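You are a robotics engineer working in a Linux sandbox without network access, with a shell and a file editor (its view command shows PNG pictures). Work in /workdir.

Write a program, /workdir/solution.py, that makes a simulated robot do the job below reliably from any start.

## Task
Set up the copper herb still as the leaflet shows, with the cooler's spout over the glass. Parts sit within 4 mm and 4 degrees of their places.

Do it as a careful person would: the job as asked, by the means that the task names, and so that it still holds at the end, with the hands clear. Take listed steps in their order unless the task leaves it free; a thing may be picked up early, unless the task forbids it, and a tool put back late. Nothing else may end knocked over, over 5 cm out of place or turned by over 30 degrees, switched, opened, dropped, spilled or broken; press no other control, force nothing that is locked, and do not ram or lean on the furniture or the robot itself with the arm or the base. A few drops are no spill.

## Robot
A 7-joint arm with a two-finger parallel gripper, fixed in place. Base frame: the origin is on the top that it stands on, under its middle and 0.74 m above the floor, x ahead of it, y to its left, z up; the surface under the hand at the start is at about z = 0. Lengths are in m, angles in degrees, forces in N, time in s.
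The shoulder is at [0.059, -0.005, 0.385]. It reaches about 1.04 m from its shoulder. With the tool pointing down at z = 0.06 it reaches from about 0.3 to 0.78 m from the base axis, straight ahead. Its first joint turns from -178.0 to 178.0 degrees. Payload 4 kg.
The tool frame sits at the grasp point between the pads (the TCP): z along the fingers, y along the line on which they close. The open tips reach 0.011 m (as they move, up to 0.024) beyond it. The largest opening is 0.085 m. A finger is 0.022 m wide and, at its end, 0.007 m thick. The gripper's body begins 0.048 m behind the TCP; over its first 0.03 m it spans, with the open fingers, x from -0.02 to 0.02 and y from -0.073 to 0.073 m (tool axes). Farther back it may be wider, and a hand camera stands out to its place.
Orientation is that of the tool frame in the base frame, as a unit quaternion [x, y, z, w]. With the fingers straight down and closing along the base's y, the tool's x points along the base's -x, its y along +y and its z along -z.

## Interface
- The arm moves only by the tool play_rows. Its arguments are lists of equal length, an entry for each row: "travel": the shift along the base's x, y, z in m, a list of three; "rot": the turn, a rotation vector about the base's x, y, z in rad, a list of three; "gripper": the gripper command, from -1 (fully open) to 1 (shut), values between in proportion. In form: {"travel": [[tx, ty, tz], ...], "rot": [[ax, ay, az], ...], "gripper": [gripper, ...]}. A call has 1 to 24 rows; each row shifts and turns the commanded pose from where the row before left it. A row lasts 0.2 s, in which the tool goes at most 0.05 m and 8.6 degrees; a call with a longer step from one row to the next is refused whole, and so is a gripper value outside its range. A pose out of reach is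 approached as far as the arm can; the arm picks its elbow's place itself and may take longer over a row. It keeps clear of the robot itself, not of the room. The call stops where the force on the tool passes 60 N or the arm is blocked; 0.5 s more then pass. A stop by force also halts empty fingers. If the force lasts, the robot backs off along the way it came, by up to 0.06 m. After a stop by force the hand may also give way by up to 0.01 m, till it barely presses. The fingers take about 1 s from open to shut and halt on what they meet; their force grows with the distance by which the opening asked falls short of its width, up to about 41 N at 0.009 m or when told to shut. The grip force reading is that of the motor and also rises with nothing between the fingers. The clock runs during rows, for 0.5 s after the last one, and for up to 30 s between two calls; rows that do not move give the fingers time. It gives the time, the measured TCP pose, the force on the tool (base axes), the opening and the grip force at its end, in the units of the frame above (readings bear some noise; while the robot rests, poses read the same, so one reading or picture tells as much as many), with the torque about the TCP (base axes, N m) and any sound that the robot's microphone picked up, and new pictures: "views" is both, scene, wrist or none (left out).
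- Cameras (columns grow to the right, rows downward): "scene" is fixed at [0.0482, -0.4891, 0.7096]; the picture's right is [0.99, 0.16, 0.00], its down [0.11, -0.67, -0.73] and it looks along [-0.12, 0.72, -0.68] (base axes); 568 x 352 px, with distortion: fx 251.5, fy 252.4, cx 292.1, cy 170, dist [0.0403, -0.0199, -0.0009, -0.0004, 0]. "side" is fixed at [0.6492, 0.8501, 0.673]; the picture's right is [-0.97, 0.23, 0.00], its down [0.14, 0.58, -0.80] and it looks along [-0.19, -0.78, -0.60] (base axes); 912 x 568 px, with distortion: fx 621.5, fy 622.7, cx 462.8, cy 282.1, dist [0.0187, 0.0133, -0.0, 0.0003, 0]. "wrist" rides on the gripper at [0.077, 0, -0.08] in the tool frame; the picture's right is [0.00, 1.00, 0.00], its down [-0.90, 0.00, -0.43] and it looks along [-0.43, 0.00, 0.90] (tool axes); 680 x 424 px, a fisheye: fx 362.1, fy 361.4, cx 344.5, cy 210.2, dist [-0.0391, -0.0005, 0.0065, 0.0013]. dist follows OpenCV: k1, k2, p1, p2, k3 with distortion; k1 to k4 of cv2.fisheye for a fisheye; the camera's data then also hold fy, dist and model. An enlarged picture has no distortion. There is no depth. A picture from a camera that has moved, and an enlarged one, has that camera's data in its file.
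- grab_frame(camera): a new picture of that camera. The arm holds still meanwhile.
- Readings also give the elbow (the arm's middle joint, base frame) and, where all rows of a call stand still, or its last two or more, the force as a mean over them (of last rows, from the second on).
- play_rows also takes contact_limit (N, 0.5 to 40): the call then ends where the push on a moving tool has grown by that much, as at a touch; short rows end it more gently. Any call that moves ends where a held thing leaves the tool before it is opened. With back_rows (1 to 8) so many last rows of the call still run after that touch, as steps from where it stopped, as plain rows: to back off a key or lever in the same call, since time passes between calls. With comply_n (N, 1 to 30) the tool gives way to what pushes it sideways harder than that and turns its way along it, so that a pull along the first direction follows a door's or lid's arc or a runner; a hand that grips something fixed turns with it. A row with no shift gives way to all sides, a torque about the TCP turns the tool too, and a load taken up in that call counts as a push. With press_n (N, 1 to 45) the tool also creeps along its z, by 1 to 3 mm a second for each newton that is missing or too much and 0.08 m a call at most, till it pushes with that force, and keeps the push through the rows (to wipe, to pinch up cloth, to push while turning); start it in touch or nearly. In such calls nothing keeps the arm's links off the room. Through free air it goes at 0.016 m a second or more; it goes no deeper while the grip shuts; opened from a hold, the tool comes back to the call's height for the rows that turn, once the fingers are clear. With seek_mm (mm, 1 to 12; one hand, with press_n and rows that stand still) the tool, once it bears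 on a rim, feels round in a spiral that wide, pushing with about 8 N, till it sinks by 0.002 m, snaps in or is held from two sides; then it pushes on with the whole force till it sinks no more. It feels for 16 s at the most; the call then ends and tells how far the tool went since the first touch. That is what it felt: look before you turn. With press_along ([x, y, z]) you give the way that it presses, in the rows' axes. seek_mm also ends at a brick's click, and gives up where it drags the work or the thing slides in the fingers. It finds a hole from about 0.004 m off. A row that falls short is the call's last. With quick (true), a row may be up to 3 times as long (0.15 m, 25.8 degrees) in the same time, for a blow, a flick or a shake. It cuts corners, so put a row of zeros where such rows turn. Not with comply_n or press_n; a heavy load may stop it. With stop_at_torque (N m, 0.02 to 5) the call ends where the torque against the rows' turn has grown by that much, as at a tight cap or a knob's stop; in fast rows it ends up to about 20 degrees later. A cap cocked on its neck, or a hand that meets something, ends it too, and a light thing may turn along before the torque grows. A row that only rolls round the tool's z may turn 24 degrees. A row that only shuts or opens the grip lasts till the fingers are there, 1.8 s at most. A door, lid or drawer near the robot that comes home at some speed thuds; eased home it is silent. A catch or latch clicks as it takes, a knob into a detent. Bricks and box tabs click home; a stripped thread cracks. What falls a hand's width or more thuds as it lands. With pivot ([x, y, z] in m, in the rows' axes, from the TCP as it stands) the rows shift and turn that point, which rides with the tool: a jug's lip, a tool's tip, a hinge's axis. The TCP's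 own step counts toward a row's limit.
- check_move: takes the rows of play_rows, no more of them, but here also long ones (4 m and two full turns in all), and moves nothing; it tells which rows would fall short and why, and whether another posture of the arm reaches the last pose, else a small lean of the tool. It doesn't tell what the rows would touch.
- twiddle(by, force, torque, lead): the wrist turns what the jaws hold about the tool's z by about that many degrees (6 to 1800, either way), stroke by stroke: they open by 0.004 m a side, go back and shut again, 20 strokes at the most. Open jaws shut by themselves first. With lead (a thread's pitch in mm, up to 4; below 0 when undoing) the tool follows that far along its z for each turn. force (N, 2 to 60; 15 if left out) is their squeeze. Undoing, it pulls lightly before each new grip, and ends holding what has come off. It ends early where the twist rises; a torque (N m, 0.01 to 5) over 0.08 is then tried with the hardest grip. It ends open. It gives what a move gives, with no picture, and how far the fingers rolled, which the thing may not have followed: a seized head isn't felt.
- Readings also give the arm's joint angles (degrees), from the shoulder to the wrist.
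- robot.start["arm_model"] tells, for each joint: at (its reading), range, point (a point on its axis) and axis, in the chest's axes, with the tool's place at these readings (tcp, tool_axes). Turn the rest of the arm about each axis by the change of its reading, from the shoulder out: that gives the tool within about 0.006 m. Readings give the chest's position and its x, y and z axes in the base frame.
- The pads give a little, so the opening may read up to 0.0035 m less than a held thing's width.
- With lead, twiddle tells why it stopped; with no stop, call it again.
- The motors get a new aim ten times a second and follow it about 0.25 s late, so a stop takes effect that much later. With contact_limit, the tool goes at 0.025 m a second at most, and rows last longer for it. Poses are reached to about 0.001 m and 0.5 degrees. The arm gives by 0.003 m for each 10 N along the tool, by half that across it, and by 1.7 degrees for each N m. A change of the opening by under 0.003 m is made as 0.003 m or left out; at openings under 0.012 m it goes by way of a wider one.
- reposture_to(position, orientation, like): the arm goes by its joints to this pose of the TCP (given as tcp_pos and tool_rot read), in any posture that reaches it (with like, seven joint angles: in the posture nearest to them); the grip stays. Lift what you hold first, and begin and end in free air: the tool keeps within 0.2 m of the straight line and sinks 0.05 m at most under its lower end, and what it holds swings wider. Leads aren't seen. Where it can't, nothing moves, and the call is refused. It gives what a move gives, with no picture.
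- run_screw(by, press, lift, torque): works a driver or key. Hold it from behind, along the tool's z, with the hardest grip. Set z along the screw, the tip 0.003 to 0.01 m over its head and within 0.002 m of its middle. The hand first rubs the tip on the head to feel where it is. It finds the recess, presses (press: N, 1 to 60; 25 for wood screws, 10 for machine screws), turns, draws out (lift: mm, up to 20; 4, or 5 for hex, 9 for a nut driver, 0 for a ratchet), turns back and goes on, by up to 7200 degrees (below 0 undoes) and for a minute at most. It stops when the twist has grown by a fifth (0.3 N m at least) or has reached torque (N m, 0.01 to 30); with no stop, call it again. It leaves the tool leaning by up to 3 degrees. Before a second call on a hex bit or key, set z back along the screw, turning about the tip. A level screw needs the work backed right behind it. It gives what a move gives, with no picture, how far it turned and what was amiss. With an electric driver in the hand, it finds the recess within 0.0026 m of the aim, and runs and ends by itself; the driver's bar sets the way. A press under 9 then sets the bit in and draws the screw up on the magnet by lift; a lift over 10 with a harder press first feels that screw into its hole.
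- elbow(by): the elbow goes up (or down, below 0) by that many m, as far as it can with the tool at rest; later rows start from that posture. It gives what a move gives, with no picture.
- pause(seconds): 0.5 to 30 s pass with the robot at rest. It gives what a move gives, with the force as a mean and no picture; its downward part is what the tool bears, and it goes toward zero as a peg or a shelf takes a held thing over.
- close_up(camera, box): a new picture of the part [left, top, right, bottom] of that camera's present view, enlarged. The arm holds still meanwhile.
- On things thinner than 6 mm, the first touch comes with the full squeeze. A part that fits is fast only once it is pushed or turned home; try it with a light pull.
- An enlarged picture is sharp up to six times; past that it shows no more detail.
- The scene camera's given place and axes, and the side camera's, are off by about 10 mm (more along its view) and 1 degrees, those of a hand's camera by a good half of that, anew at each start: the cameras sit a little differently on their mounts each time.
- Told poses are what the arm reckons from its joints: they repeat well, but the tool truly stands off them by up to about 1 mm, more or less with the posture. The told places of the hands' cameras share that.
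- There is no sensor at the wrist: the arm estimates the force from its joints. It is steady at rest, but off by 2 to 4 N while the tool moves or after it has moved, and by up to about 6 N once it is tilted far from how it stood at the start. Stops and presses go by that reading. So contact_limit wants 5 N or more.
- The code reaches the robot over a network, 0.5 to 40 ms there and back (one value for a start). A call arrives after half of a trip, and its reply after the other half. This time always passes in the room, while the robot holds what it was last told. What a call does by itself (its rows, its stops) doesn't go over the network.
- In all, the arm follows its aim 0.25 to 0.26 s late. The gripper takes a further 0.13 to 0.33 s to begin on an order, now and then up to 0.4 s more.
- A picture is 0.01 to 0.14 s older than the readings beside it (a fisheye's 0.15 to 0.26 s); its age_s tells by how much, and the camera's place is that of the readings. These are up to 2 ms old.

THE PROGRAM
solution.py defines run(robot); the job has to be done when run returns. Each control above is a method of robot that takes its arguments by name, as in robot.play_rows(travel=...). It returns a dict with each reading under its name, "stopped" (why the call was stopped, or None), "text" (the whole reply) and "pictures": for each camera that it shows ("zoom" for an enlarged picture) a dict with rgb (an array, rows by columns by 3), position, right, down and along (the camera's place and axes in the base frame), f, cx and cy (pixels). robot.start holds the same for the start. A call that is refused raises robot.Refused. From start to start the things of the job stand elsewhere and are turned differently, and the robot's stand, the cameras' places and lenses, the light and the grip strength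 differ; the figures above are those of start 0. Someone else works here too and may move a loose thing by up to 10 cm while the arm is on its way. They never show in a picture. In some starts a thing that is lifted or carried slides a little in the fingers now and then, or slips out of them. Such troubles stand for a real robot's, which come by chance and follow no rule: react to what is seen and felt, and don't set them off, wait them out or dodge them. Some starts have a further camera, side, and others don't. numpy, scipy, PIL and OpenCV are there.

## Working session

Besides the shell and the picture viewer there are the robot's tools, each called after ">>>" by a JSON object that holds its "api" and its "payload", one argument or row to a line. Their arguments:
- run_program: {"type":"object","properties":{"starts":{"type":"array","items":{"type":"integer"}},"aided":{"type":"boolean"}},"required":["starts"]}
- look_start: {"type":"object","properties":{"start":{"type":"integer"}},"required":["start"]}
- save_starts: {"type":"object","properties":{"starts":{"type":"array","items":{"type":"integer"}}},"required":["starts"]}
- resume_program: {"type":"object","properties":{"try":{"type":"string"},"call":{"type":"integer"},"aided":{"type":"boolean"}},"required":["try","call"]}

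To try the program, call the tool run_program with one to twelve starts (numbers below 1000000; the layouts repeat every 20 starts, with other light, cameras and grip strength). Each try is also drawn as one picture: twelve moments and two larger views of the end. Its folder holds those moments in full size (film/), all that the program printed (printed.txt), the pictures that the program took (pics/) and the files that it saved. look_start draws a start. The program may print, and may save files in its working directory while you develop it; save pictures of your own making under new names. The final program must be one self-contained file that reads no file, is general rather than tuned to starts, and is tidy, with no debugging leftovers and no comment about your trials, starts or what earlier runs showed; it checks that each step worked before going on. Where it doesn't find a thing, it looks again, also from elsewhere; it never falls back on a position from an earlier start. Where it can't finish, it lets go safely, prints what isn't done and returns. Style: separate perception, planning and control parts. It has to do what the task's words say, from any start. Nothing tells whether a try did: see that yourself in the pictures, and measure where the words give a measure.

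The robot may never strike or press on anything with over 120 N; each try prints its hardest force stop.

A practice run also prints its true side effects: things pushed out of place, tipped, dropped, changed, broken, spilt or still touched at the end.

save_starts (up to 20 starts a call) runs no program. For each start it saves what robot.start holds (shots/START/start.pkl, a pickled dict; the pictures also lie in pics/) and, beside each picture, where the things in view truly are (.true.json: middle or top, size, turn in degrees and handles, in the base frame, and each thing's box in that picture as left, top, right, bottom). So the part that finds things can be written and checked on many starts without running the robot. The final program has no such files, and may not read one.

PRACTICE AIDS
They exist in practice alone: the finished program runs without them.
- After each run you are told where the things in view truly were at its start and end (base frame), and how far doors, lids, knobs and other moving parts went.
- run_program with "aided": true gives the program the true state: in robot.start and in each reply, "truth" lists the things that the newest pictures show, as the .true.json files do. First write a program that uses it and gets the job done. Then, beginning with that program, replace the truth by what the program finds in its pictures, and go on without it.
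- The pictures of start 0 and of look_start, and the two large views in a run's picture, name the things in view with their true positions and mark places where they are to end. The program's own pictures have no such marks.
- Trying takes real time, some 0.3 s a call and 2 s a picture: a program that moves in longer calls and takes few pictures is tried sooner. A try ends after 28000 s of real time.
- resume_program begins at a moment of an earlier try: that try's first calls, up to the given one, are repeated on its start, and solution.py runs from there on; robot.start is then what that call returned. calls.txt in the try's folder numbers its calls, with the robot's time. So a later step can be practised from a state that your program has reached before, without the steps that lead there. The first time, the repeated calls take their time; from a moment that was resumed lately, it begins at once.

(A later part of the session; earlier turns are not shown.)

View /workdir/v/a.jpg

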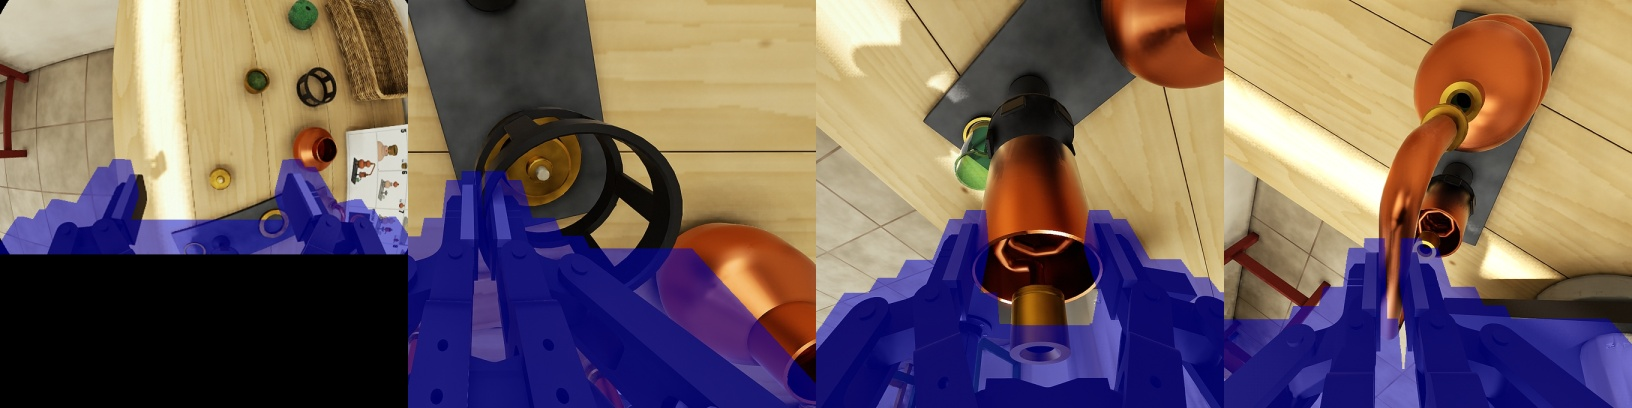

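```bash
cd /workdir && ls -la . src dev runs && cat src/10_geometry.py src/20_kit.py
```

```text
.:
total 92
drwxr-xr-x  9 agent agent  4096 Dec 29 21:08 .
drwxr-xr-x 22 root  root   4096 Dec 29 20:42 ..
drwxr-xr-x  2 agent agent  4096 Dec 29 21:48 dev
drwxr-xr-x  2 agent agent  4096 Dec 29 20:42 pics
drwxr-xr-x 22 agent agent  4096 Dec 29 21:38 runs
drwxr-xr-x 22 agent agent  4096 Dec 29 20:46 shots
-rw-r--r--  1 agent agent 46015 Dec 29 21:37 solution.py
drwxr-xr-x  2 agent agent  4096 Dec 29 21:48 src
drwxr-xr-x  3 agent agent  4096 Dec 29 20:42 start0
-rw-r--r--  1 agent agent   733 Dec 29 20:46 tools_dump.py
drwxr-xr-x  2 agent agent  4096 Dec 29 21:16 v

dev:
total 96
drwxr-xr-x 2 agent agent 4096 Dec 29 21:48 .
drwxr-xr-x 9 agent agent 4096 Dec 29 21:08 ..
-rw-r--r-- 1 agent agent 7120 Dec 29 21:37 aided1.py
-rw-r--r-- 1 agent agent 2790 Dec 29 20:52 cal0.py
-rw-r--r-- 1 agent agent 1705 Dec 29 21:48 load.py
-rw-r--r-- 1 agent agent 3061 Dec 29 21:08 meas.py
-rw-r--r-- 1 agent agent 4693 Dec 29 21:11 meas2.py
-rw-r--r-- 1 agent agent 1260 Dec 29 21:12 meas3.py
-rw-r--r-- 1 agent agent  838 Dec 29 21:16 meas4.py
-rw-r--r-- 1 agent agent  476 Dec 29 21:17 meas5.py
-rw-r--r-- 1 agent agent  435 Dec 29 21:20 meas6.py
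-rw-r--r-- 1 agent agent  807 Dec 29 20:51 mont.py
-rw-r--r-- 1 agent agent 5952 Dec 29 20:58 probe_lib.py
-rw-r--r-- 1 agent agent 1694 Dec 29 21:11 shapes0.py
-rw-r--r-- 1 agent agent  588 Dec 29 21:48 t_cal.py
-rw-r--r-- 1 agent agent  400 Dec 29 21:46 t_col.py
-rw-r--r-- 1 agent agent  597 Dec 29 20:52 t_mount.py
-rw-r--r-- 1 agent agent  637 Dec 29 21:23 t_plan.py
-rw-r--r-- 1 agent agent  377 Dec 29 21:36 t_show.py
-rw-r--r-- 1 agent agent 1561 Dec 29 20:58 t_sim.py
-rw-r--r-- 1 agent agent  595 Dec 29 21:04 t_v.py

runs:
total 88
drwxr-xr-x 22 agent agent 4096 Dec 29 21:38 .
drwxr-xr-x  9 agent agent 4096 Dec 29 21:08 ..
drwxr-xr-x  4 agent agent 4096 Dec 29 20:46 002_start0
drwxr-xr-x  4 agent agent 4096 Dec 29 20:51 003_start0
drwxr-xr-x  4 agent agent 4096 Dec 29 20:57 004_start16
drwxr-xr-x  4 agent agent 4096 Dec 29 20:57 004_start3
drwxr-xr-x  4 agent agent 4096 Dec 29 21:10 005_start0
drwxr-xr-x  4 agent agent 4096 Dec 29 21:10 005_start3
drwxr-xr-x  4 agent agent 4096 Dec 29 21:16 006_start0
drwxr-xr-x  4 agent agent 4096 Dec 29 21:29 007_start0
drwxr-xr-x  4 agent agent 4096 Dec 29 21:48 008_start0
drwxr-xr-x  4 agent agent 4096 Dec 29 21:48 008_start13
drwxr-xr-x  4 agent agent 4096 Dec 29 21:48 008_start19
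drwxr-xr-x  4 agent agent 4096 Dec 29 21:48 008_start5
drwxr-xr-x  4 agent agent 4096 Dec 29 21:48 009_start1
drwxr-xr-x  4 agent agent 4096 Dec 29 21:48 009_start2
drwxr-xr-x  4 agent agent 4096 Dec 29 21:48 009_start3
drwxr-xr-x  4 agent agent 4096 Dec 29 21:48 009_start4
drwxr-xr-x  4 agent agent 4096 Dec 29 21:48 009_start6
drwxr-xr-x  4 agent agent 4096 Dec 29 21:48 009_start7
drwxr-xr-x  4 agent agent 4096 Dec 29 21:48 009_start8
drwxr-xr-x  4 agent agent 4096 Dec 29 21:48 009_start9

src:
total 60
drwxr-xr-x 2 agent agent  4096 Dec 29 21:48 .
drwxr-xr-x 9 agent agent  4096 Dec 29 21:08 ..
-rw-r--r-- 1 agent agent 10008 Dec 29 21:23 10_geometry.py
-rw-r--r-- 1 agent agent  5498 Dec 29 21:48 20_kit.py
-rw-r--r-- 1 agent agent  8010 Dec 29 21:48 30_views.py
-rw-r--r-- 1 agent agent  2162 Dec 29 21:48 31_calibration.py
-rw-r--r-- 1 agent agent 13739 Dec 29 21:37 40_planning.py
-rw-r--r-- 1 agent agent  2679 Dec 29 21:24 50_arm.py
import functools
import itertools
from dataclasses import dataclass

import cv2
import numpy as np
from scipy import ndimage
from scipy.optimize import least_squares
from scipy.spatial.transform import Rotation

MM = 1e-3
DEG = np.pi / 180
EX, EY, EZ = np.eye(3)


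# ======================================================================================
# Geometry: poses are 4 x 4 matrices, lengths are in metres and angles in radians
# ======================================================================================

def unit(v):
    return v / np.maximum(np.linalg.norm(v, axis=-1, keepdims=True), 1e-12)


def wrap(angle):
    return (angle + np.pi) % (2 * np.pi) - np.pi


def turn(rotvec):
    return cv2.Rodrigues(np.asarray(rotvec, float))[0]


def rotvec_of(matrix):
    return Rotation.from_matrix(matrix).as_rotvec()


def pose_of(position=(0, 0, 0), rotation=np.eye(3)):
    pose = np.eye(4)
    pose[:3, :3], pose[:3, 3] = rotation, position
    return pose


def upright(x, y, z=0.0, yaw=0.0):
    return pose_of((x, y, z), turn(yaw * EZ))


def inverse(pose):
    return pose_of(-pose[:3, :3].T @ pose[:3, 3], pose[:3, :3].T)


def apply(pose, points):
    return np.asarray(points) @ pose[:3, :3].T + pose[:3, 3]


def shifted(pose, shift):
    return pose_of(pose[:3, 3] + shift, pose[:3, :3])


def turned(pose, rotvec, pivot):
    rotation = turn(rotvec)
    return pose_of(pivot + rotation @ (pose[:3, 3] - pivot), rotation @ pose[:3, :3])


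def yaw_of(pose):
    return np.arctan2(pose[1, 0], pose[0, 0])


def lean_of(pose):
    return np.arccos(np.clip(pose[2, 2], -1, 1))


def heading(angle):
    return np.array([np.cos(angle), np.sin(angle), 0.0])


def gap_between(a, b):
    """Distance and angle between two poses."""
    return np.linalg.norm(a[:3, 3] - b[:3, 3]), np.linalg.norm(rotvec_of(a[:3, :3] @ b[:3, :3].T))


# ======================================================================================
# Shapes: solids that know their inside, their surface and their outline from any eye
# ======================================================================================

def ring_points(radius, z, spacing):
    """Points on a circle about the z axis, and their outward directions."""
    count = max(12, int(2 * np.pi * radius / spacing))
    angle = (np.arange(count) + 0.5) * 2 * np.pi / count
    out = np.column_stack([np.cos(angle), np.sin(angle), np.zeros(count)])
    return radius * out + z * EZ, out


def line_points(a, b, spacing):
    count = max(1, int(round(np.linalg.norm(b - a) / spacing)))
    return a + np.outer((np.arange(count) + 0.5) / count, b - a)


class Lathe:
    """A solid of revolution. The profile (r, z in mm) runs anticlockwise round its section."""
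    CELL = 0.25 * MM

    def __init__(self, profile, at=(0, 0, 0), creases=(), sides=True, clear=False):
        self.profile = np.array(profile, float) * MM
        self.at = np.array(at, float) * MM
        self.creases, self.sides, self.clear = creases, sides, clear
        self.low, (radius, high) = self.profile[:, 1].min(), self.profile.max(axis=0)
        self.centre = self.at + EZ * (self.low + high) / 2
        self.bound = np.hypot(radius, (high - self.low) / 2)
        cells = (self.profile - (0, self.low)) / self.CELL
        self.section = np.zeros((int(cells[:, 1].max()) + 4, int(cells[:, 0].max()) + 3), np.uint8)
        cv2.fillPoly(self.section, [np.round(cells + (0, 1)).astype(np.int32)], 1)
        step = np.roll(self.profile, -1, axis=0) - self.profile
        self.normals = unit(np.column_stack([step[:, 1], -step[:, 0]]))

    def inside(self, points):
        p = points - self.at
        rows, columns = self.section.shape
        column = np.minimum(np.hypot(p[..., 0], p[..., 1]) / self.CELL + 0.5, columns - 1)
        row = np.clip((p[..., 2] - self.low) / self.CELL + 1.5, 0, rows - 1)
        return self.section[row.astype(int), column.astype(int)] > 0

    def surface(self, spacing):
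        rings = []
        for a, b in zip(self.profile, np.roll(self.profile, -1, axis=0)):
            for r, z in np.vstack([a, line_points(a, b, spacing)]):
                rings.append(ring_points(r, z, spacing)[0])
        return np.vstack(rings) + self.at

    def outline(self, eye, spacing):
        """Yields (points, tangents, outward normals) of the edges that an eye might see."""
        eye = eye - self.at
        for i, (r, z) in enumerate(self.profile):
            if r == 0:
                continue
            points, out = ring_points(r, z, spacing)
            before, after = (n[0] * out + n[1] * EZ for n in self.normals[[i - 1, i]])
            front_before, front_after = (np.sum(n * (eye - points), axis=1) > 0 for n in (before, after))
            keep = front_before | front_after if i in self.creases else front_before != front_after
            keep |= self.clear and i in self.creases
            yield points[keep] + self.at, np.cross(EZ, out[keep]), unit(before + after)[keep]
        if not self.sides:
            return
        bearing, offset = np.arctan2(eye[1], eye[0]), np.hypot(eye[0], eye[1])
        for a, b, n in zip(self.profile, np.roll(self.profile, -1, axis=0), self.normals):
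            facing = n[0] * a[0] + n[1] * (a[1] - eye[2])
            if n[0] <= 0 or abs(facing) >= n[0] * offset or np.linalg.norm(b - a) < 2 * MM:
                continue
            for sign in (-1, 1):
                out = heading(bearing + sign * np.arccos(facing / (n[0] * offset)))
                start, end = a[0] * out + a[1] * EZ, b[0] * out + b[1] * EZ
                points = line_points(start, end, spacing)
                ones = np.ones((len(points), 1))
                yield points + self.at, ones * unit(end - start), ones * (n[0] * out + n[1] * EZ)


class Tube:
    """A round bar along a path (mm)."""
    clear = False

    def __init__(self, path, radius):
        self.path, self.radius = np.array(path, float) * MM, radius * MM
        self.centre = (self.path.min(axis=0) + self.path.max(axis=0)) / 2
        self.bound = np.linalg.norm(self.path - self.centre, axis=1).max() + self.radius

    def inside(self, points):
        hit = np.zeros(points.shape[:-1], bool)
        for a, b in zip(self.path, self.path[1:]):
            share = np.clip((points - a) @ (b - a) / np.sum((b - a) ** 2), 0, 1)
            hit |= np.sum((points - a - share[..., None] * (b - a)) ** 2, axis=-1) < self.radius ** 2
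        return hit

    def surface(self, spacing):
        axis = np.vstack([line_points(a, b, spacing) for a, b in zip(self.path, self.path[1:])])
        return np.vstack([axis + self.radius * out for out in np.vstack([np.eye(3), -np.eye(3)])])

    def outline(self, eye, spacing):
        for a, b in zip(self.path, self.path[1:]):
            axis, along = line_points(a, b, spacing), unit(b - a)
            across = (eye - axis) - np.outer((eye - axis) @ along, along)
            sine = np.minimum(self.radius / np.linalg.norm(across, axis=1, keepdims=True), 1)
            keep = np.abs(unit(eye - axis) @ along) < 0.96
            for sign in (-1, 1):
                out = sine * unit(across) + sign * np.sqrt(1 - sine ** 2) * np.cross(along, unit(across))
                yield (axis + self.radius * out)[keep], np.tile(along, (keep.sum(), 1)), out[keep]


class Block:
    """A box between two corners (mm), turned by yaw (degrees) about an upright axis at a place."""
    clear = False

    def __init__(self, low, high, yaw=0.0, at=(0, 0, 0), edges=True):
        low, high = np.array(low, float) * MM, np.array(high, float) * MM
        self.axes, self.edges = turn(yaw * DEG * EZ), edges
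        self.centre, self.half = self.axes @ (low + high) / 2 + np.array(at) * MM, np.abs(high - low) / 2
        self.bound = np.linalg.norm(self.half)

    def inside(self, points):
        return np.all(np.abs((points - self.centre) @ self.axes) < self.half, axis=-1)

    def surface(self, spacing):
        ticks = [np.linspace(-h, h, int(np.ceil(2 * h / spacing)) + 1) for h in self.half]
        grid = np.stack(np.meshgrid(*ticks), axis=-1).reshape(-1, 3)
        return grid[np.any(np.abs(grid) > self.half - 1e-9, axis=1)] @ self.axes.T + self.centre

    def outline(self, eye, spacing):
        if not self.edges:
            return
        for k, s, t in itertools.product(range(3), (-1, 1), (-1, 1)):
            i, j = (k + 1) % 3, (k + 2) % 3
            first, second, along = s * self.axes[:, i], t * self.axes[:, j], self.axes[:, k]
            middle = self.centre + first * self.half[i] + second * self.half[j]
            if (first @ (eye - middle) > 0) != (second @ (eye - middle) > 0):
                points = line_points(middle - along * self.half[k], middle + along * self.half[k], spacing)
                ones = np.ones((len(points), 1))
                yield points, ones * along, ones * unit(first + second)


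def hidden(points, eye, bodies):
    """Which points are hidden from the eye by the bodies, a list of (solids, pose)."""
    blocked = np.zeros(len(points), bool)
    for solids, pose in bodies:
        start, local_eye = apply(inverse(pose), points), apply(inverse(pose), eye)
        ray, length = unit(local_eye - start), np.linalg.norm(local_eye - start, axis=1)
        for solid in solids:
            nearest = np.sum((solid.centre - start) * ray, axis=1)
            chord = solid.bound ** 2 - np.sum((solid.centre - start) ** 2, axis=1) + nearest ** 2
            half = np.sqrt(np.maximum(chord, 0))
            near, far = np.maximum(nearest - half, 0), np.minimum(nearest + half, length)
            test = np.flatnonzero((chord > 0) & (near < far) & ~blocked)
            if solid.clear or not len(test):
                continue
            steps = np.linspace(0, 1, int(np.clip(solid.bound / (0.7 * MM), 12, 90)))
            depth = near[test, None] + np.outer(far[test] - near[test], steps)
            blocked[test] = solid.inside(start[test, None] + depth[..., None] * ray[test, None]).any(axis=1)
    return blocked


# ======================================================================================
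# The kit and the hand (shapes in mm; a part's frame lies under its axis, z up)
# ======================================================================================

@dataclass(eq=False)
class Part:
    name: str
    solids: list
    width: float = 0.0      # of the stretch that the pads hold
    hold: tuple = (0, 0, 0)  # the point between the pads
    floor: float = 0.0      # the pads stay above this height
    round: bool = True      # its turn about z doesn't matter

    def __post_init__(self):
        self.width, self.floor, self.hold = self.width * MM, self.floor * MM, np.array(self.hold) * MM
        self.skin = np.vstack([solid.surface(4 * MM) for solid in self.solids])


CRADLE_X, GLASS_X = 135, 202
PIPE_PATH = [(-67.5, 0, 82), (-67.5, 0, 112), (-66, 0, 117.5), (-62, 0, 121.8), (-57.5, 0, 123.7), (-53, 0, 123.5),
             (54, 0, 85.5), (61, 0, 81.7), (65.8, 0, 75.5), (67.5, 0, 68), (67.5, 0, 33)]
SPIGOT = [(0, 0), (3, 0), (4, 2), (4, 12), (9, 12), (9, 15), (0, 15)]

BASE = Part("still base", [
    Block((-60, -62, 0), (240, 62, 15)),
    Lathe([(24.9, 15), (39.3, 15), (39.3, 19.6), (37.4, 23), (26.7, 23), (24.9, 19.6)], creases=(0, 1, 3, 4)),
    Lathe([(21.3, 15), (26.1, 15), (26.1, 21), (22.8, 21), (21.3, 19.5)], (GLASS_X, 0, 0), creases=(0, 1, 2, 3)),
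    Lathe([(0, 15), (22, 15), (22, 19), (6.8, 27), (6.8, 96.4), (33.6, 96.4), (33.6, 100.4), (0, 100.4)], (CRADLE_X, 0, 0)),
    *(Block((30.5, -10, 100.4), (33.5, 10, 116), yaw, (CRADLE_X, 0, 0), edges=False)
      for yaw in (-115, -45, 45, 115, 180))], round=False)
BURNER = Part("spirit burner", [
    Lathe([(0, 0), (23.9, 0), (24, 22), (22.1, 24), (9, 25), (9, 31), (8, 32), (4, 33), (4, 39.5), (0, 40)],
          creases=(1, 2, 3, 4))], width=48, hold=(0, 0, 16), floor=9.5)
GLASS = Part("glass", [
    Lathe([(0, 0), (19.4, 0), (24, 68), (21.5, 68), (17.8, 7.8), (0, 7.8)], creases=(1, 2, 3, 4), clear=True)],
    width=48, hold=(0, 0, 63), floor=30)
STAND = Part("pot stand", [
    Lathe([(40.2, 0), (44.7, 0), (44.7, 11.7), (40.2, 11.7)], creases=(0, 1, 2, 3)),
    Lathe([(40.2, 46), (44.7, 46), (44.7, 58), (41.1, 58), (40.2, 57)], creases=(0, 1, 2, 3))],
    width=6, hold=(0, 41.7, 52), floor=30)
POT = Part("pot", [
    Lathe([(0, 0), (38.5, 0), (47.3, 6.7), (55.4, 26), (52.5, 47.4), (49, 54), (28.1, 72), (28.1, 94), (25.5, 94),
           (25.5, 60), (0, 60)], creases=(6, 7, 8))], width=56, hold=(0, 0, 84), floor=73)
BASKET = Part("herb basket", [
    Lathe([(0, 0), (22.7, 0), (23.9, 1.6), (24.6, 28), (28.2, 28), (28.2, 43), (24.7, 43), (23.7, 41.8), (23.7, 28),
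           (0, 28)], creases=(4, 5, 6, 7))], width=56, hold=(0, 0, 36), floor=30)
DOME = Part("dome", [
    Lathe([(0, 0), (21.7, 0), (22.2, 6), (29.5, 9), (39.4, 23.3), (40.9, 32.3), (35.8, 46), (31.8, 51.2), (10.5, 66),
           (10.5, 88), (7.1, 88), (5.1, 86), (5.1, 74), (0, 74)], creases=(8, 9, 10, 11))],
    width=21, hold=(0, 0, 78), floor=68)
COOLER = Part("cooler", [
    Lathe([(0, 0), (29, 0), (29, 75), (27, 75), (27, 3), (0, 3)], creases=(1, 2, 3)),
    Lathe([(0, 88), (10.5, 88), (10.5, 105), (7.1, 105), (5.1, 103), (5.1, 91), (0, 91)], creases=(1, 2, 3, 4)),
    Tube([(30, 0, 19), (63.5, 0, 14.7), (67, 0, 11.5), (67, 0, 5)], 2.8)],
    width=58, hold=(0, 0, 66), floor=40, round=False)
PIPE = Part("pipe", [
    Tube(PIPE_PATH, 6), Lathe(SPIGOT, (-67.5, 0, 67), creases=(4, 5)), Lathe(SPIGOT, (67.5, 0, 18), creases=(4, 5))],
    width=12, hold=(0, 0, 104.6), round=False)
REST = Part("pipe rest", [
    Block((-90, -28, 0), (90, 28, 10)),
    Lathe([(0, 10), (13.5, 10), (13.5, 79), (0, 79)], (-67.5, 0, 0)),
    Lathe([(0, 10), (13.5, 10), (13.5, 30), (0, 30)], (67.5, 0, 0))], round=False)
PEDESTAL = Part("robot's pedestal", [
    Block((-90, -130, 0), (120, 216, 100)),
    Lathe([(0, 100), (50, 100), (50, 440), (0, 440)], (60, 0, 0)),
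    Lathe([(0, 100), (35, 100), (35, 900), (0, 900)], (-60, 170, 0))])

WIDEST = 85 * MM
DOWN = np.diag([1.0, -1.0, -1.0])


def tip_reach(opening):
    """How far the finger tips stand out beyond the TCP."""
    return np.sqrt((57.15 * MM) ** 2 - (opening / 2 - 5 * MM) ** 2) - 32.3 * MM


def finger_solids(opening):
    half, tip = opening / 2 / MM, tip_reach(opening) / MM
    return [Block((-x, side * (half + near), tip - back), (x, side * (half + far), tip - front))
            for side in (-1, 1)
            for x, near, far, back, front in ((11.5, 0, 7, 38, 0), (10, 7, 14.5, 45, 6), (19, 0, 20, 62, 43),
                                              (12, 20, 31, 62, 45))]


def linkage_solids(opening):
    """The links from the fingers to the palm, as steps, and the palm."""
    half, base = opening / 2 / MM, tip_reach(opening) / MM - 50
    links = [Block((-20, side * (inner - 3), z - 10), (20, side * max(62, half + 31), z))
             for side in (-1, 1) for z in (base - 8, base - 18)
             for inner in [np.interp(z - 10, (-77, base), (5, half))]]
    return links + [Block((-20, -max(62, half + 31), -95), (20, max(62, half + 31), -49))]


def hand_solids(opening):
    """Fingers, linkage, wrist and the cameras' housings, in the tool frame."""
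    return finger_solids(opening) + linkage_solids(opening) + [
        Lathe([(0, -350), (46, -350), (46, -240), (40, -100), (0, -100)]),
        Block((60, -18, -125), (98, 18, -82)),
        Block((30, -47, -166), (79, 47, -134)),
        Block((-56, -18, -121), (-30, 18, -82))]
```

```bash
cd /workdir && cat src/30_views.py src/31_calibration.py src/50_arm.py
```

```text
# ======================================================================================
# Perception: pictures, outlines and pose fitting
# ======================================================================================

class Mount:
    """How the hand camera truly sits in the tool frame."""
    PITCH = np.arcsin(0.43)
    NOMINAL = pose_of((0.0768, 0, -0.08), np.column_stack([
        EY, (-np.cos(PITCH), 0, -np.sin(PITCH)), (-np.sin(PITCH), 0, np.cos(PITCH))]))

    def __init__(self):
        self.pose = self.NOMINAL

    def adjust(self, step):
        self.pose = self.pose @ pose_of(step[:3], turn(step[3:]))


class View:
    """A picture of the hand camera, fisheye or enlarged, with the opening of the jaws."""

    def __init__(self, picture, mount, tcp, opening):
        self.rgb, self.mount, self.opening = picture["rgb"], mount, opening
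        axes = Rotation.from_matrix(np.column_stack([picture[name] for name in ("right", "down", "along")]))
        self.tool = pose_of(tcp, axes.as_matrix() @ Mount.NOMINAL[:3, :3].T)
        self.focal = np.array([picture["f"], picture.get("fy", picture["f"])])
        self.middle = np.array([picture["cx"], picture["cy"]])
        self.bend = np.array(picture["dist"]) if picture.get("model") == "fisheye" else None
        self.size = np.array(self.rgb.shape[1::-1])

    @property
    def pose(self):
        return self.tool @ self.mount.pose

    @property
    def eye(self):
        return self.pose[:3, 3]

    def tones(self):
        """The colours on a scale on which edges in shadow count like edges in the light."""
        return cv2.GaussianBlur(np.log(self.rgb.astype(np.float32) + 30), (0, 0), 0.7)

    def open_mask(self):
        """Where the hand doesn't stand in the picture."""
        mask = np.full(self.rgb.shape[:2], 255, np.uint8)
        for solid in finger_solids(self.opening) + linkage_solids(self.opening):
            hull = cv2.convexHull(self.project(apply(self.tool, solid.surface(8 * MM))).astype(np.int32))
            cv2.fillConvexPoly(mask, hull, 0)
        return cv2.erode(mask, np.ones((11, 11), np.uint8))

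    def stretch(self, angle):
        return np.polyval(np.r_[self.bend[::-1], 1], angle ** 2)

    def project(self, points):
        p = apply(inverse(self.pose), points)
        if self.bend is None:
            scale = 1 / np.maximum(p[..., 2], 1e-3)
        else:
            radius = np.maximum(np.hypot(p[..., 0], p[..., 1]), 1e-9)
            angle = np.arctan2(radius, p[..., 2])
            scale = angle * self.stretch(angle) / radius
        return p[..., :2] * scale[..., None] * self.focal + self.middle

    def rays(self, pixels):
        """Unit rays through the pixels, in the camera's axes."""
        flat = (pixels - self.middle) / self.focal
        if self.bend is None:
            return unit(np.column_stack([flat, np.ones(len(flat))]))
        angle = radius = np.linalg.norm(flat, axis=1)
        for _ in range(6):
            angle = radius / self.stretch(angle)
        return np.column_stack([unit(flat) * np.sin(angle)[:, None], np.cos(angle)])

    def shows(self, pixels, margin=3):
        within = np.all((pixels >= margin) & (pixels <= self.size - 1 - margin), axis=-1)
        if self.bend is None:
            return within
        return within & (np.linalg.norm((pixels - self.middle) / self.focal, axis=-1) < 0.99)


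class Outline:
    """The visible outline of a body in a view, and the picture's edges to either side of it."""
    STEP = 0.5

    def __init__(self, view, solids, pose, reach, others=(), spacing=2.5 * MM):
        self.view = view
        eye = apply(inverse(pose), view.eye)
        pieces = [piece for solid in solids for piece in solid.outline(eye, spacing)]
        points, tangents, normals = (np.vstack(column) @ pose[:3, :3].T for column in zip(*pieces))
        points += pose[:3, 3]
        keep = view.shows(view.project(points))
        blockers = [(solids, pose), (finger_solids(view.opening) + linkage_solids(view.opening), view.tool), *others]
        keep[keep] = ~hidden((points + 0.6 * MM * normals)[keep], view.eye, blockers)
        self.points = points[keep]
        self.pixels = view.project(self.points)
        slope = np.stack([view.project(self.points + 1e-5 * axis) - self.pixels for axis in np.eye(3)], -1) / 1e-5
        self.along = unit(np.einsum("nij,nj->ni", slope, tangents[keep]))
        self.across = self.along[:, ::-1] * (1, -1)
        self.gain = np.einsum("ni,nij->nj", self.across, slope)
        self.scale = np.linalg.norm(self.gain, axis=1)
        if len(self.points):
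            self.scan(reach)

    def scan(self, reach):
        half = int(np.ceil((reach * self.scale.max() + 3) / self.STEP))
        self.offsets = np.arange(-half, half + 1) * self.STEP
        tones, colour = self.view.tones, 0
        for slide in (-2.4, -1.2, 0, 1.2, 2.4):
            at = (self.pixels + slide * self.along)[:, None] + self.offsets[:, None] * self.across[:, None]
            colour += cv2.remap(tones, at.astype(np.float32), None, cv2.INTER_CUBIC, borderMode=cv2.BORDER_REPLICATE)
        contrast = np.linalg.norm(ndimage.gaussian_filter1d(colour / 5, 1.2, axis=1, order=1), axis=2) / self.STEP
        self.contrast = contrast
        ridge = np.maximum(contrast - 0.8 * ndimage.uniform_filter1d(contrast, 17, axis=1), 0)
        self.strength = ridge / (ridge + 0.025)

    def shift_rates(self, motions):
        """Pixels by which each point crosses its edge, per unit of each (shift, turn, pivot)."""
        return np.column_stack([np.sum(self.gain * (shift + np.cross(spin, self.points - pivot)), axis=1)
                                for shift, spin, pivot in motions])

    def mount_rates(self):
        axes, zero = -self.view.pose[:3, :3].T, np.zeros(3)
        return self.shift_rates([(a, zero, zero) for a in axes] + [(zero, a, self.view.eye) for a in axes])

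    def votes(self, shifts, slack):
        """Summed edge strength for each column of pixel shifts, allowing some slack (m)."""
        width = 2 * int(slack * np.median(self.scale) / self.STEP) + 1
        blurred = ndimage.maximum_filter1d(self.strength, width, axis=1)
        index = np.clip(np.round((shifts - self.offsets[0]) / self.STEP), 0, len(self.offsets) - 1)
        return np.take_along_axis(blurred, index.astype(int), axis=1).sum(axis=0)

    def nearest_edges(self, expected, slack):
        """For each point the offset and the strength of the likeliest edge near the expected offset."""
        left, mid, right = self.contrast[:, :-2], self.contrast[:, 1:-1], self.contrast[:, 2:]
        spread = np.maximum(slack * self.scale, 0.8)[:, None]
        closeness = np.exp(-0.5 * ((self.offsets[1:-1] - expected[:, None]) / spread) ** 2)
        merit = ((mid >= left) & (mid > right)) * self.strength[:, 1:-1] * closeness
        rows, best = np.arange(len(merit)), merit.argmax(axis=1)
        a, b, c = left[rows, best], mid[rows, best], right[rows, best]
        offset = self.offsets[best + 1] + self.STEP * np.clip(0.5 * (c - a) / np.maximum(2 * b - a - c, 1e-9), -1, 1)
        return offset, merit[rows, best]


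def solve_edges(outlines, rates, prior, slack, start=None):
    """The step that lays the outlines best on their edges, and each point's weight in it."""
    step = np.zeros(len(prior)) if start is None else start
    matrix = np.vstack(rates)
    noise = np.concatenate([np.hypot(0.5, 0.15 * MM * outline.scale) for outline in outlines])
    for shrink in (2.0, 1.4, 1.0, 1.0, 1.0):
        found = [outline.nearest_edges(rate @ step, slack * shrink) for outline, rate in zip(outlines, rates)]
        offset, merit = (np.concatenate(column) for column in zip(*found))
        weighted = matrix * (merit / noise ** 2)[:, None]
        information = weighted.T @ matrix + np.diag(1 / np.square(prior))
        step = np.linalg.solve(information, weighted.T @ offset)
    return step, merit, information


def calibrate_on_texture(views, mount):
    """Adjusts the mount till the rays to features that two wide pictures share meet each other."""
    sift, features = cv2.SIFT_create(900, contrastThreshold=0.015), []
    for view in views:
        points, marks = sift.detectAndCompute(cv2.cvtColor(view.rgb, cv2.COLOR_RGB2GRAY), view.open_mask)
        if len(points) > 1:
            features.append((view, view.rays(np.array([point.pt for point in points]) - 0.25), marks))
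    matcher, tools, rays = cv2.BFMatcher(), [], []
    for (a, rays_a, marks_a), (b, rays_b, marks_b) in itertools.combinations(features, 2):
        if 0.05 < np.linalg.norm(a.eye - b.eye) < 0.7:
            for best, second in matcher.knnMatch(marks_a, marks_b, k=2):
                if best.distance < 0.75 * second.distance:
                    tools.append((a.tool, b.tool))
                    rays.append((rays_a[best.queryIdx], rays_b[best.trainIdx]))
    if len(rays) < 50:
        return
    tools, rays = np.array(tools), np.array(rays)

    def misses(step, chosen):
        """By how many pixels each pair of rays misses, and whether it meets at a sensible distance."""
        cameras = tools[chosen] @ mount.pose @ pose_of(step[:3], turn(step[3:]))
        a, b = (cameras[..., :3, :3] @ rays[chosen][..., None])[..., 0].swapaxes(0, 1)
        between, normal = cameras[:, 1, :3, 3] - cameras[:, 0, :3, 3], np.cross(a, b)
        depths = np.array([np.sum(np.cross(between, ray) * normal, axis=1) for ray in (b, a)])
        depths /= np.maximum(np.sum(normal ** 2, axis=1), 1e-9)
        miss = np.sum(between * unit(normal), axis=1) / np.hypot(*depths) * views[0].focal[0]
        return miss, np.all((depths > 0.1) & (depths < 1.3), axis=0)

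    step, prior = np.zeros(6), np.array([6 * MM] * 3 + [0.6 * DEG] * 3)
    for gate, scale in ((15, 3), (6, 1), (2, 0.4), (1.2, 0.3)):
        miss, sensible = misses(step, slice(None))
        chosen = sensible & (np.abs(miss) < gate)
        step = least_squares(lambda x: np.r_[misses(x, chosen)[0], scale * x / prior], step,
                             loss="cauchy", f_scale=scale, x_scale=prior).x
    mount.adjust(step)


# ======================================================================================
# Control: the arm
# ======================================================================================

class Trouble(Exception):
    """Something didn't go as planned."""


class Arm:
    """The robot's motions and pictures, with its latest readings."""

    def __init__(self, robot):
        self.robot, self.mount = robot, Mount()
        self.asked = WIDEST
        self.read(robot.start)

    def read(self, reply):
        self.pose = pose_of(reply["tcp_pos"], Rotation.from_quat(reply["tool_rot"]).as_matrix())
        self.joints, self.width = np.radians(reply["joint angles"]), reply["grip_width"]
        self.force, self.stopped = np.array(reply["wrist_force"]), reply["stopped"]
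        self.reply = reply

    def follow(self, poses, **options):
        """Runs through the poses, one to a row; False if the robot stopped on the way."""
        for first in range(0, len(poses), 24):
            chain = [self.pose, *straight(self.pose, poses[first], 0.048, 8.4 * DEG), *poses[first + 1:first + 24]]
            travel = [(b[:3, 3] - a[:3, 3]).tolist() for a, b in zip(chain, chain[1:])]
            rot = [rotvec_of(b[:3, :3] @ a[:3, :3].T).tolist() for a, b in zip(chain, chain[1:])]
            for rows in (slice(k, k + 24) for k in range(0, len(travel), 24)):
                grip = [1 - 2 * self.asked / WIDEST] * len(travel[rows])
                self.read(self.robot.play_rows(travel=travel[rows], rot=rot[rows], gripper=grip, **options))
                if self.stopped:
                    return False
        return True

    def glide(self, goal, stride=0.03, **options):
        return self.follow(straight(self.pose, goal, stride), **options)

    def jaws(self, width):
        self.asked = float(np.clip(width, 0, WIDEST))
        still = [[0.0, 0.0, 0.0]]
        self.read(self.robot.play_rows(travel=still, rot=still, gripper=[1 - 2 * self.asked / WIDEST]))

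    def reposture(self, pose, joints):
        try:
            self.read(self.robot.reposture_to(position=pose[:3, 3].tolist(), like=np.degrees(joints).tolist(),
                                              orientation=Rotation.from_matrix(pose[:3, :3]).as_quat().tolist()))
        except self.robot.Refused:
            return False
        return not self.stopped

    def picture(self):
        return View(self.robot.grab_frame(camera="wrist")["pictures"]["wrist"], self.mount, self.width)

    def enlarged(self, box):
        reply = self.robot.close_up(camera="wrist", box=[int(round(side)) for side in box])
        return View(reply["pictures"]["zoom"], self.mount, self.width)
```

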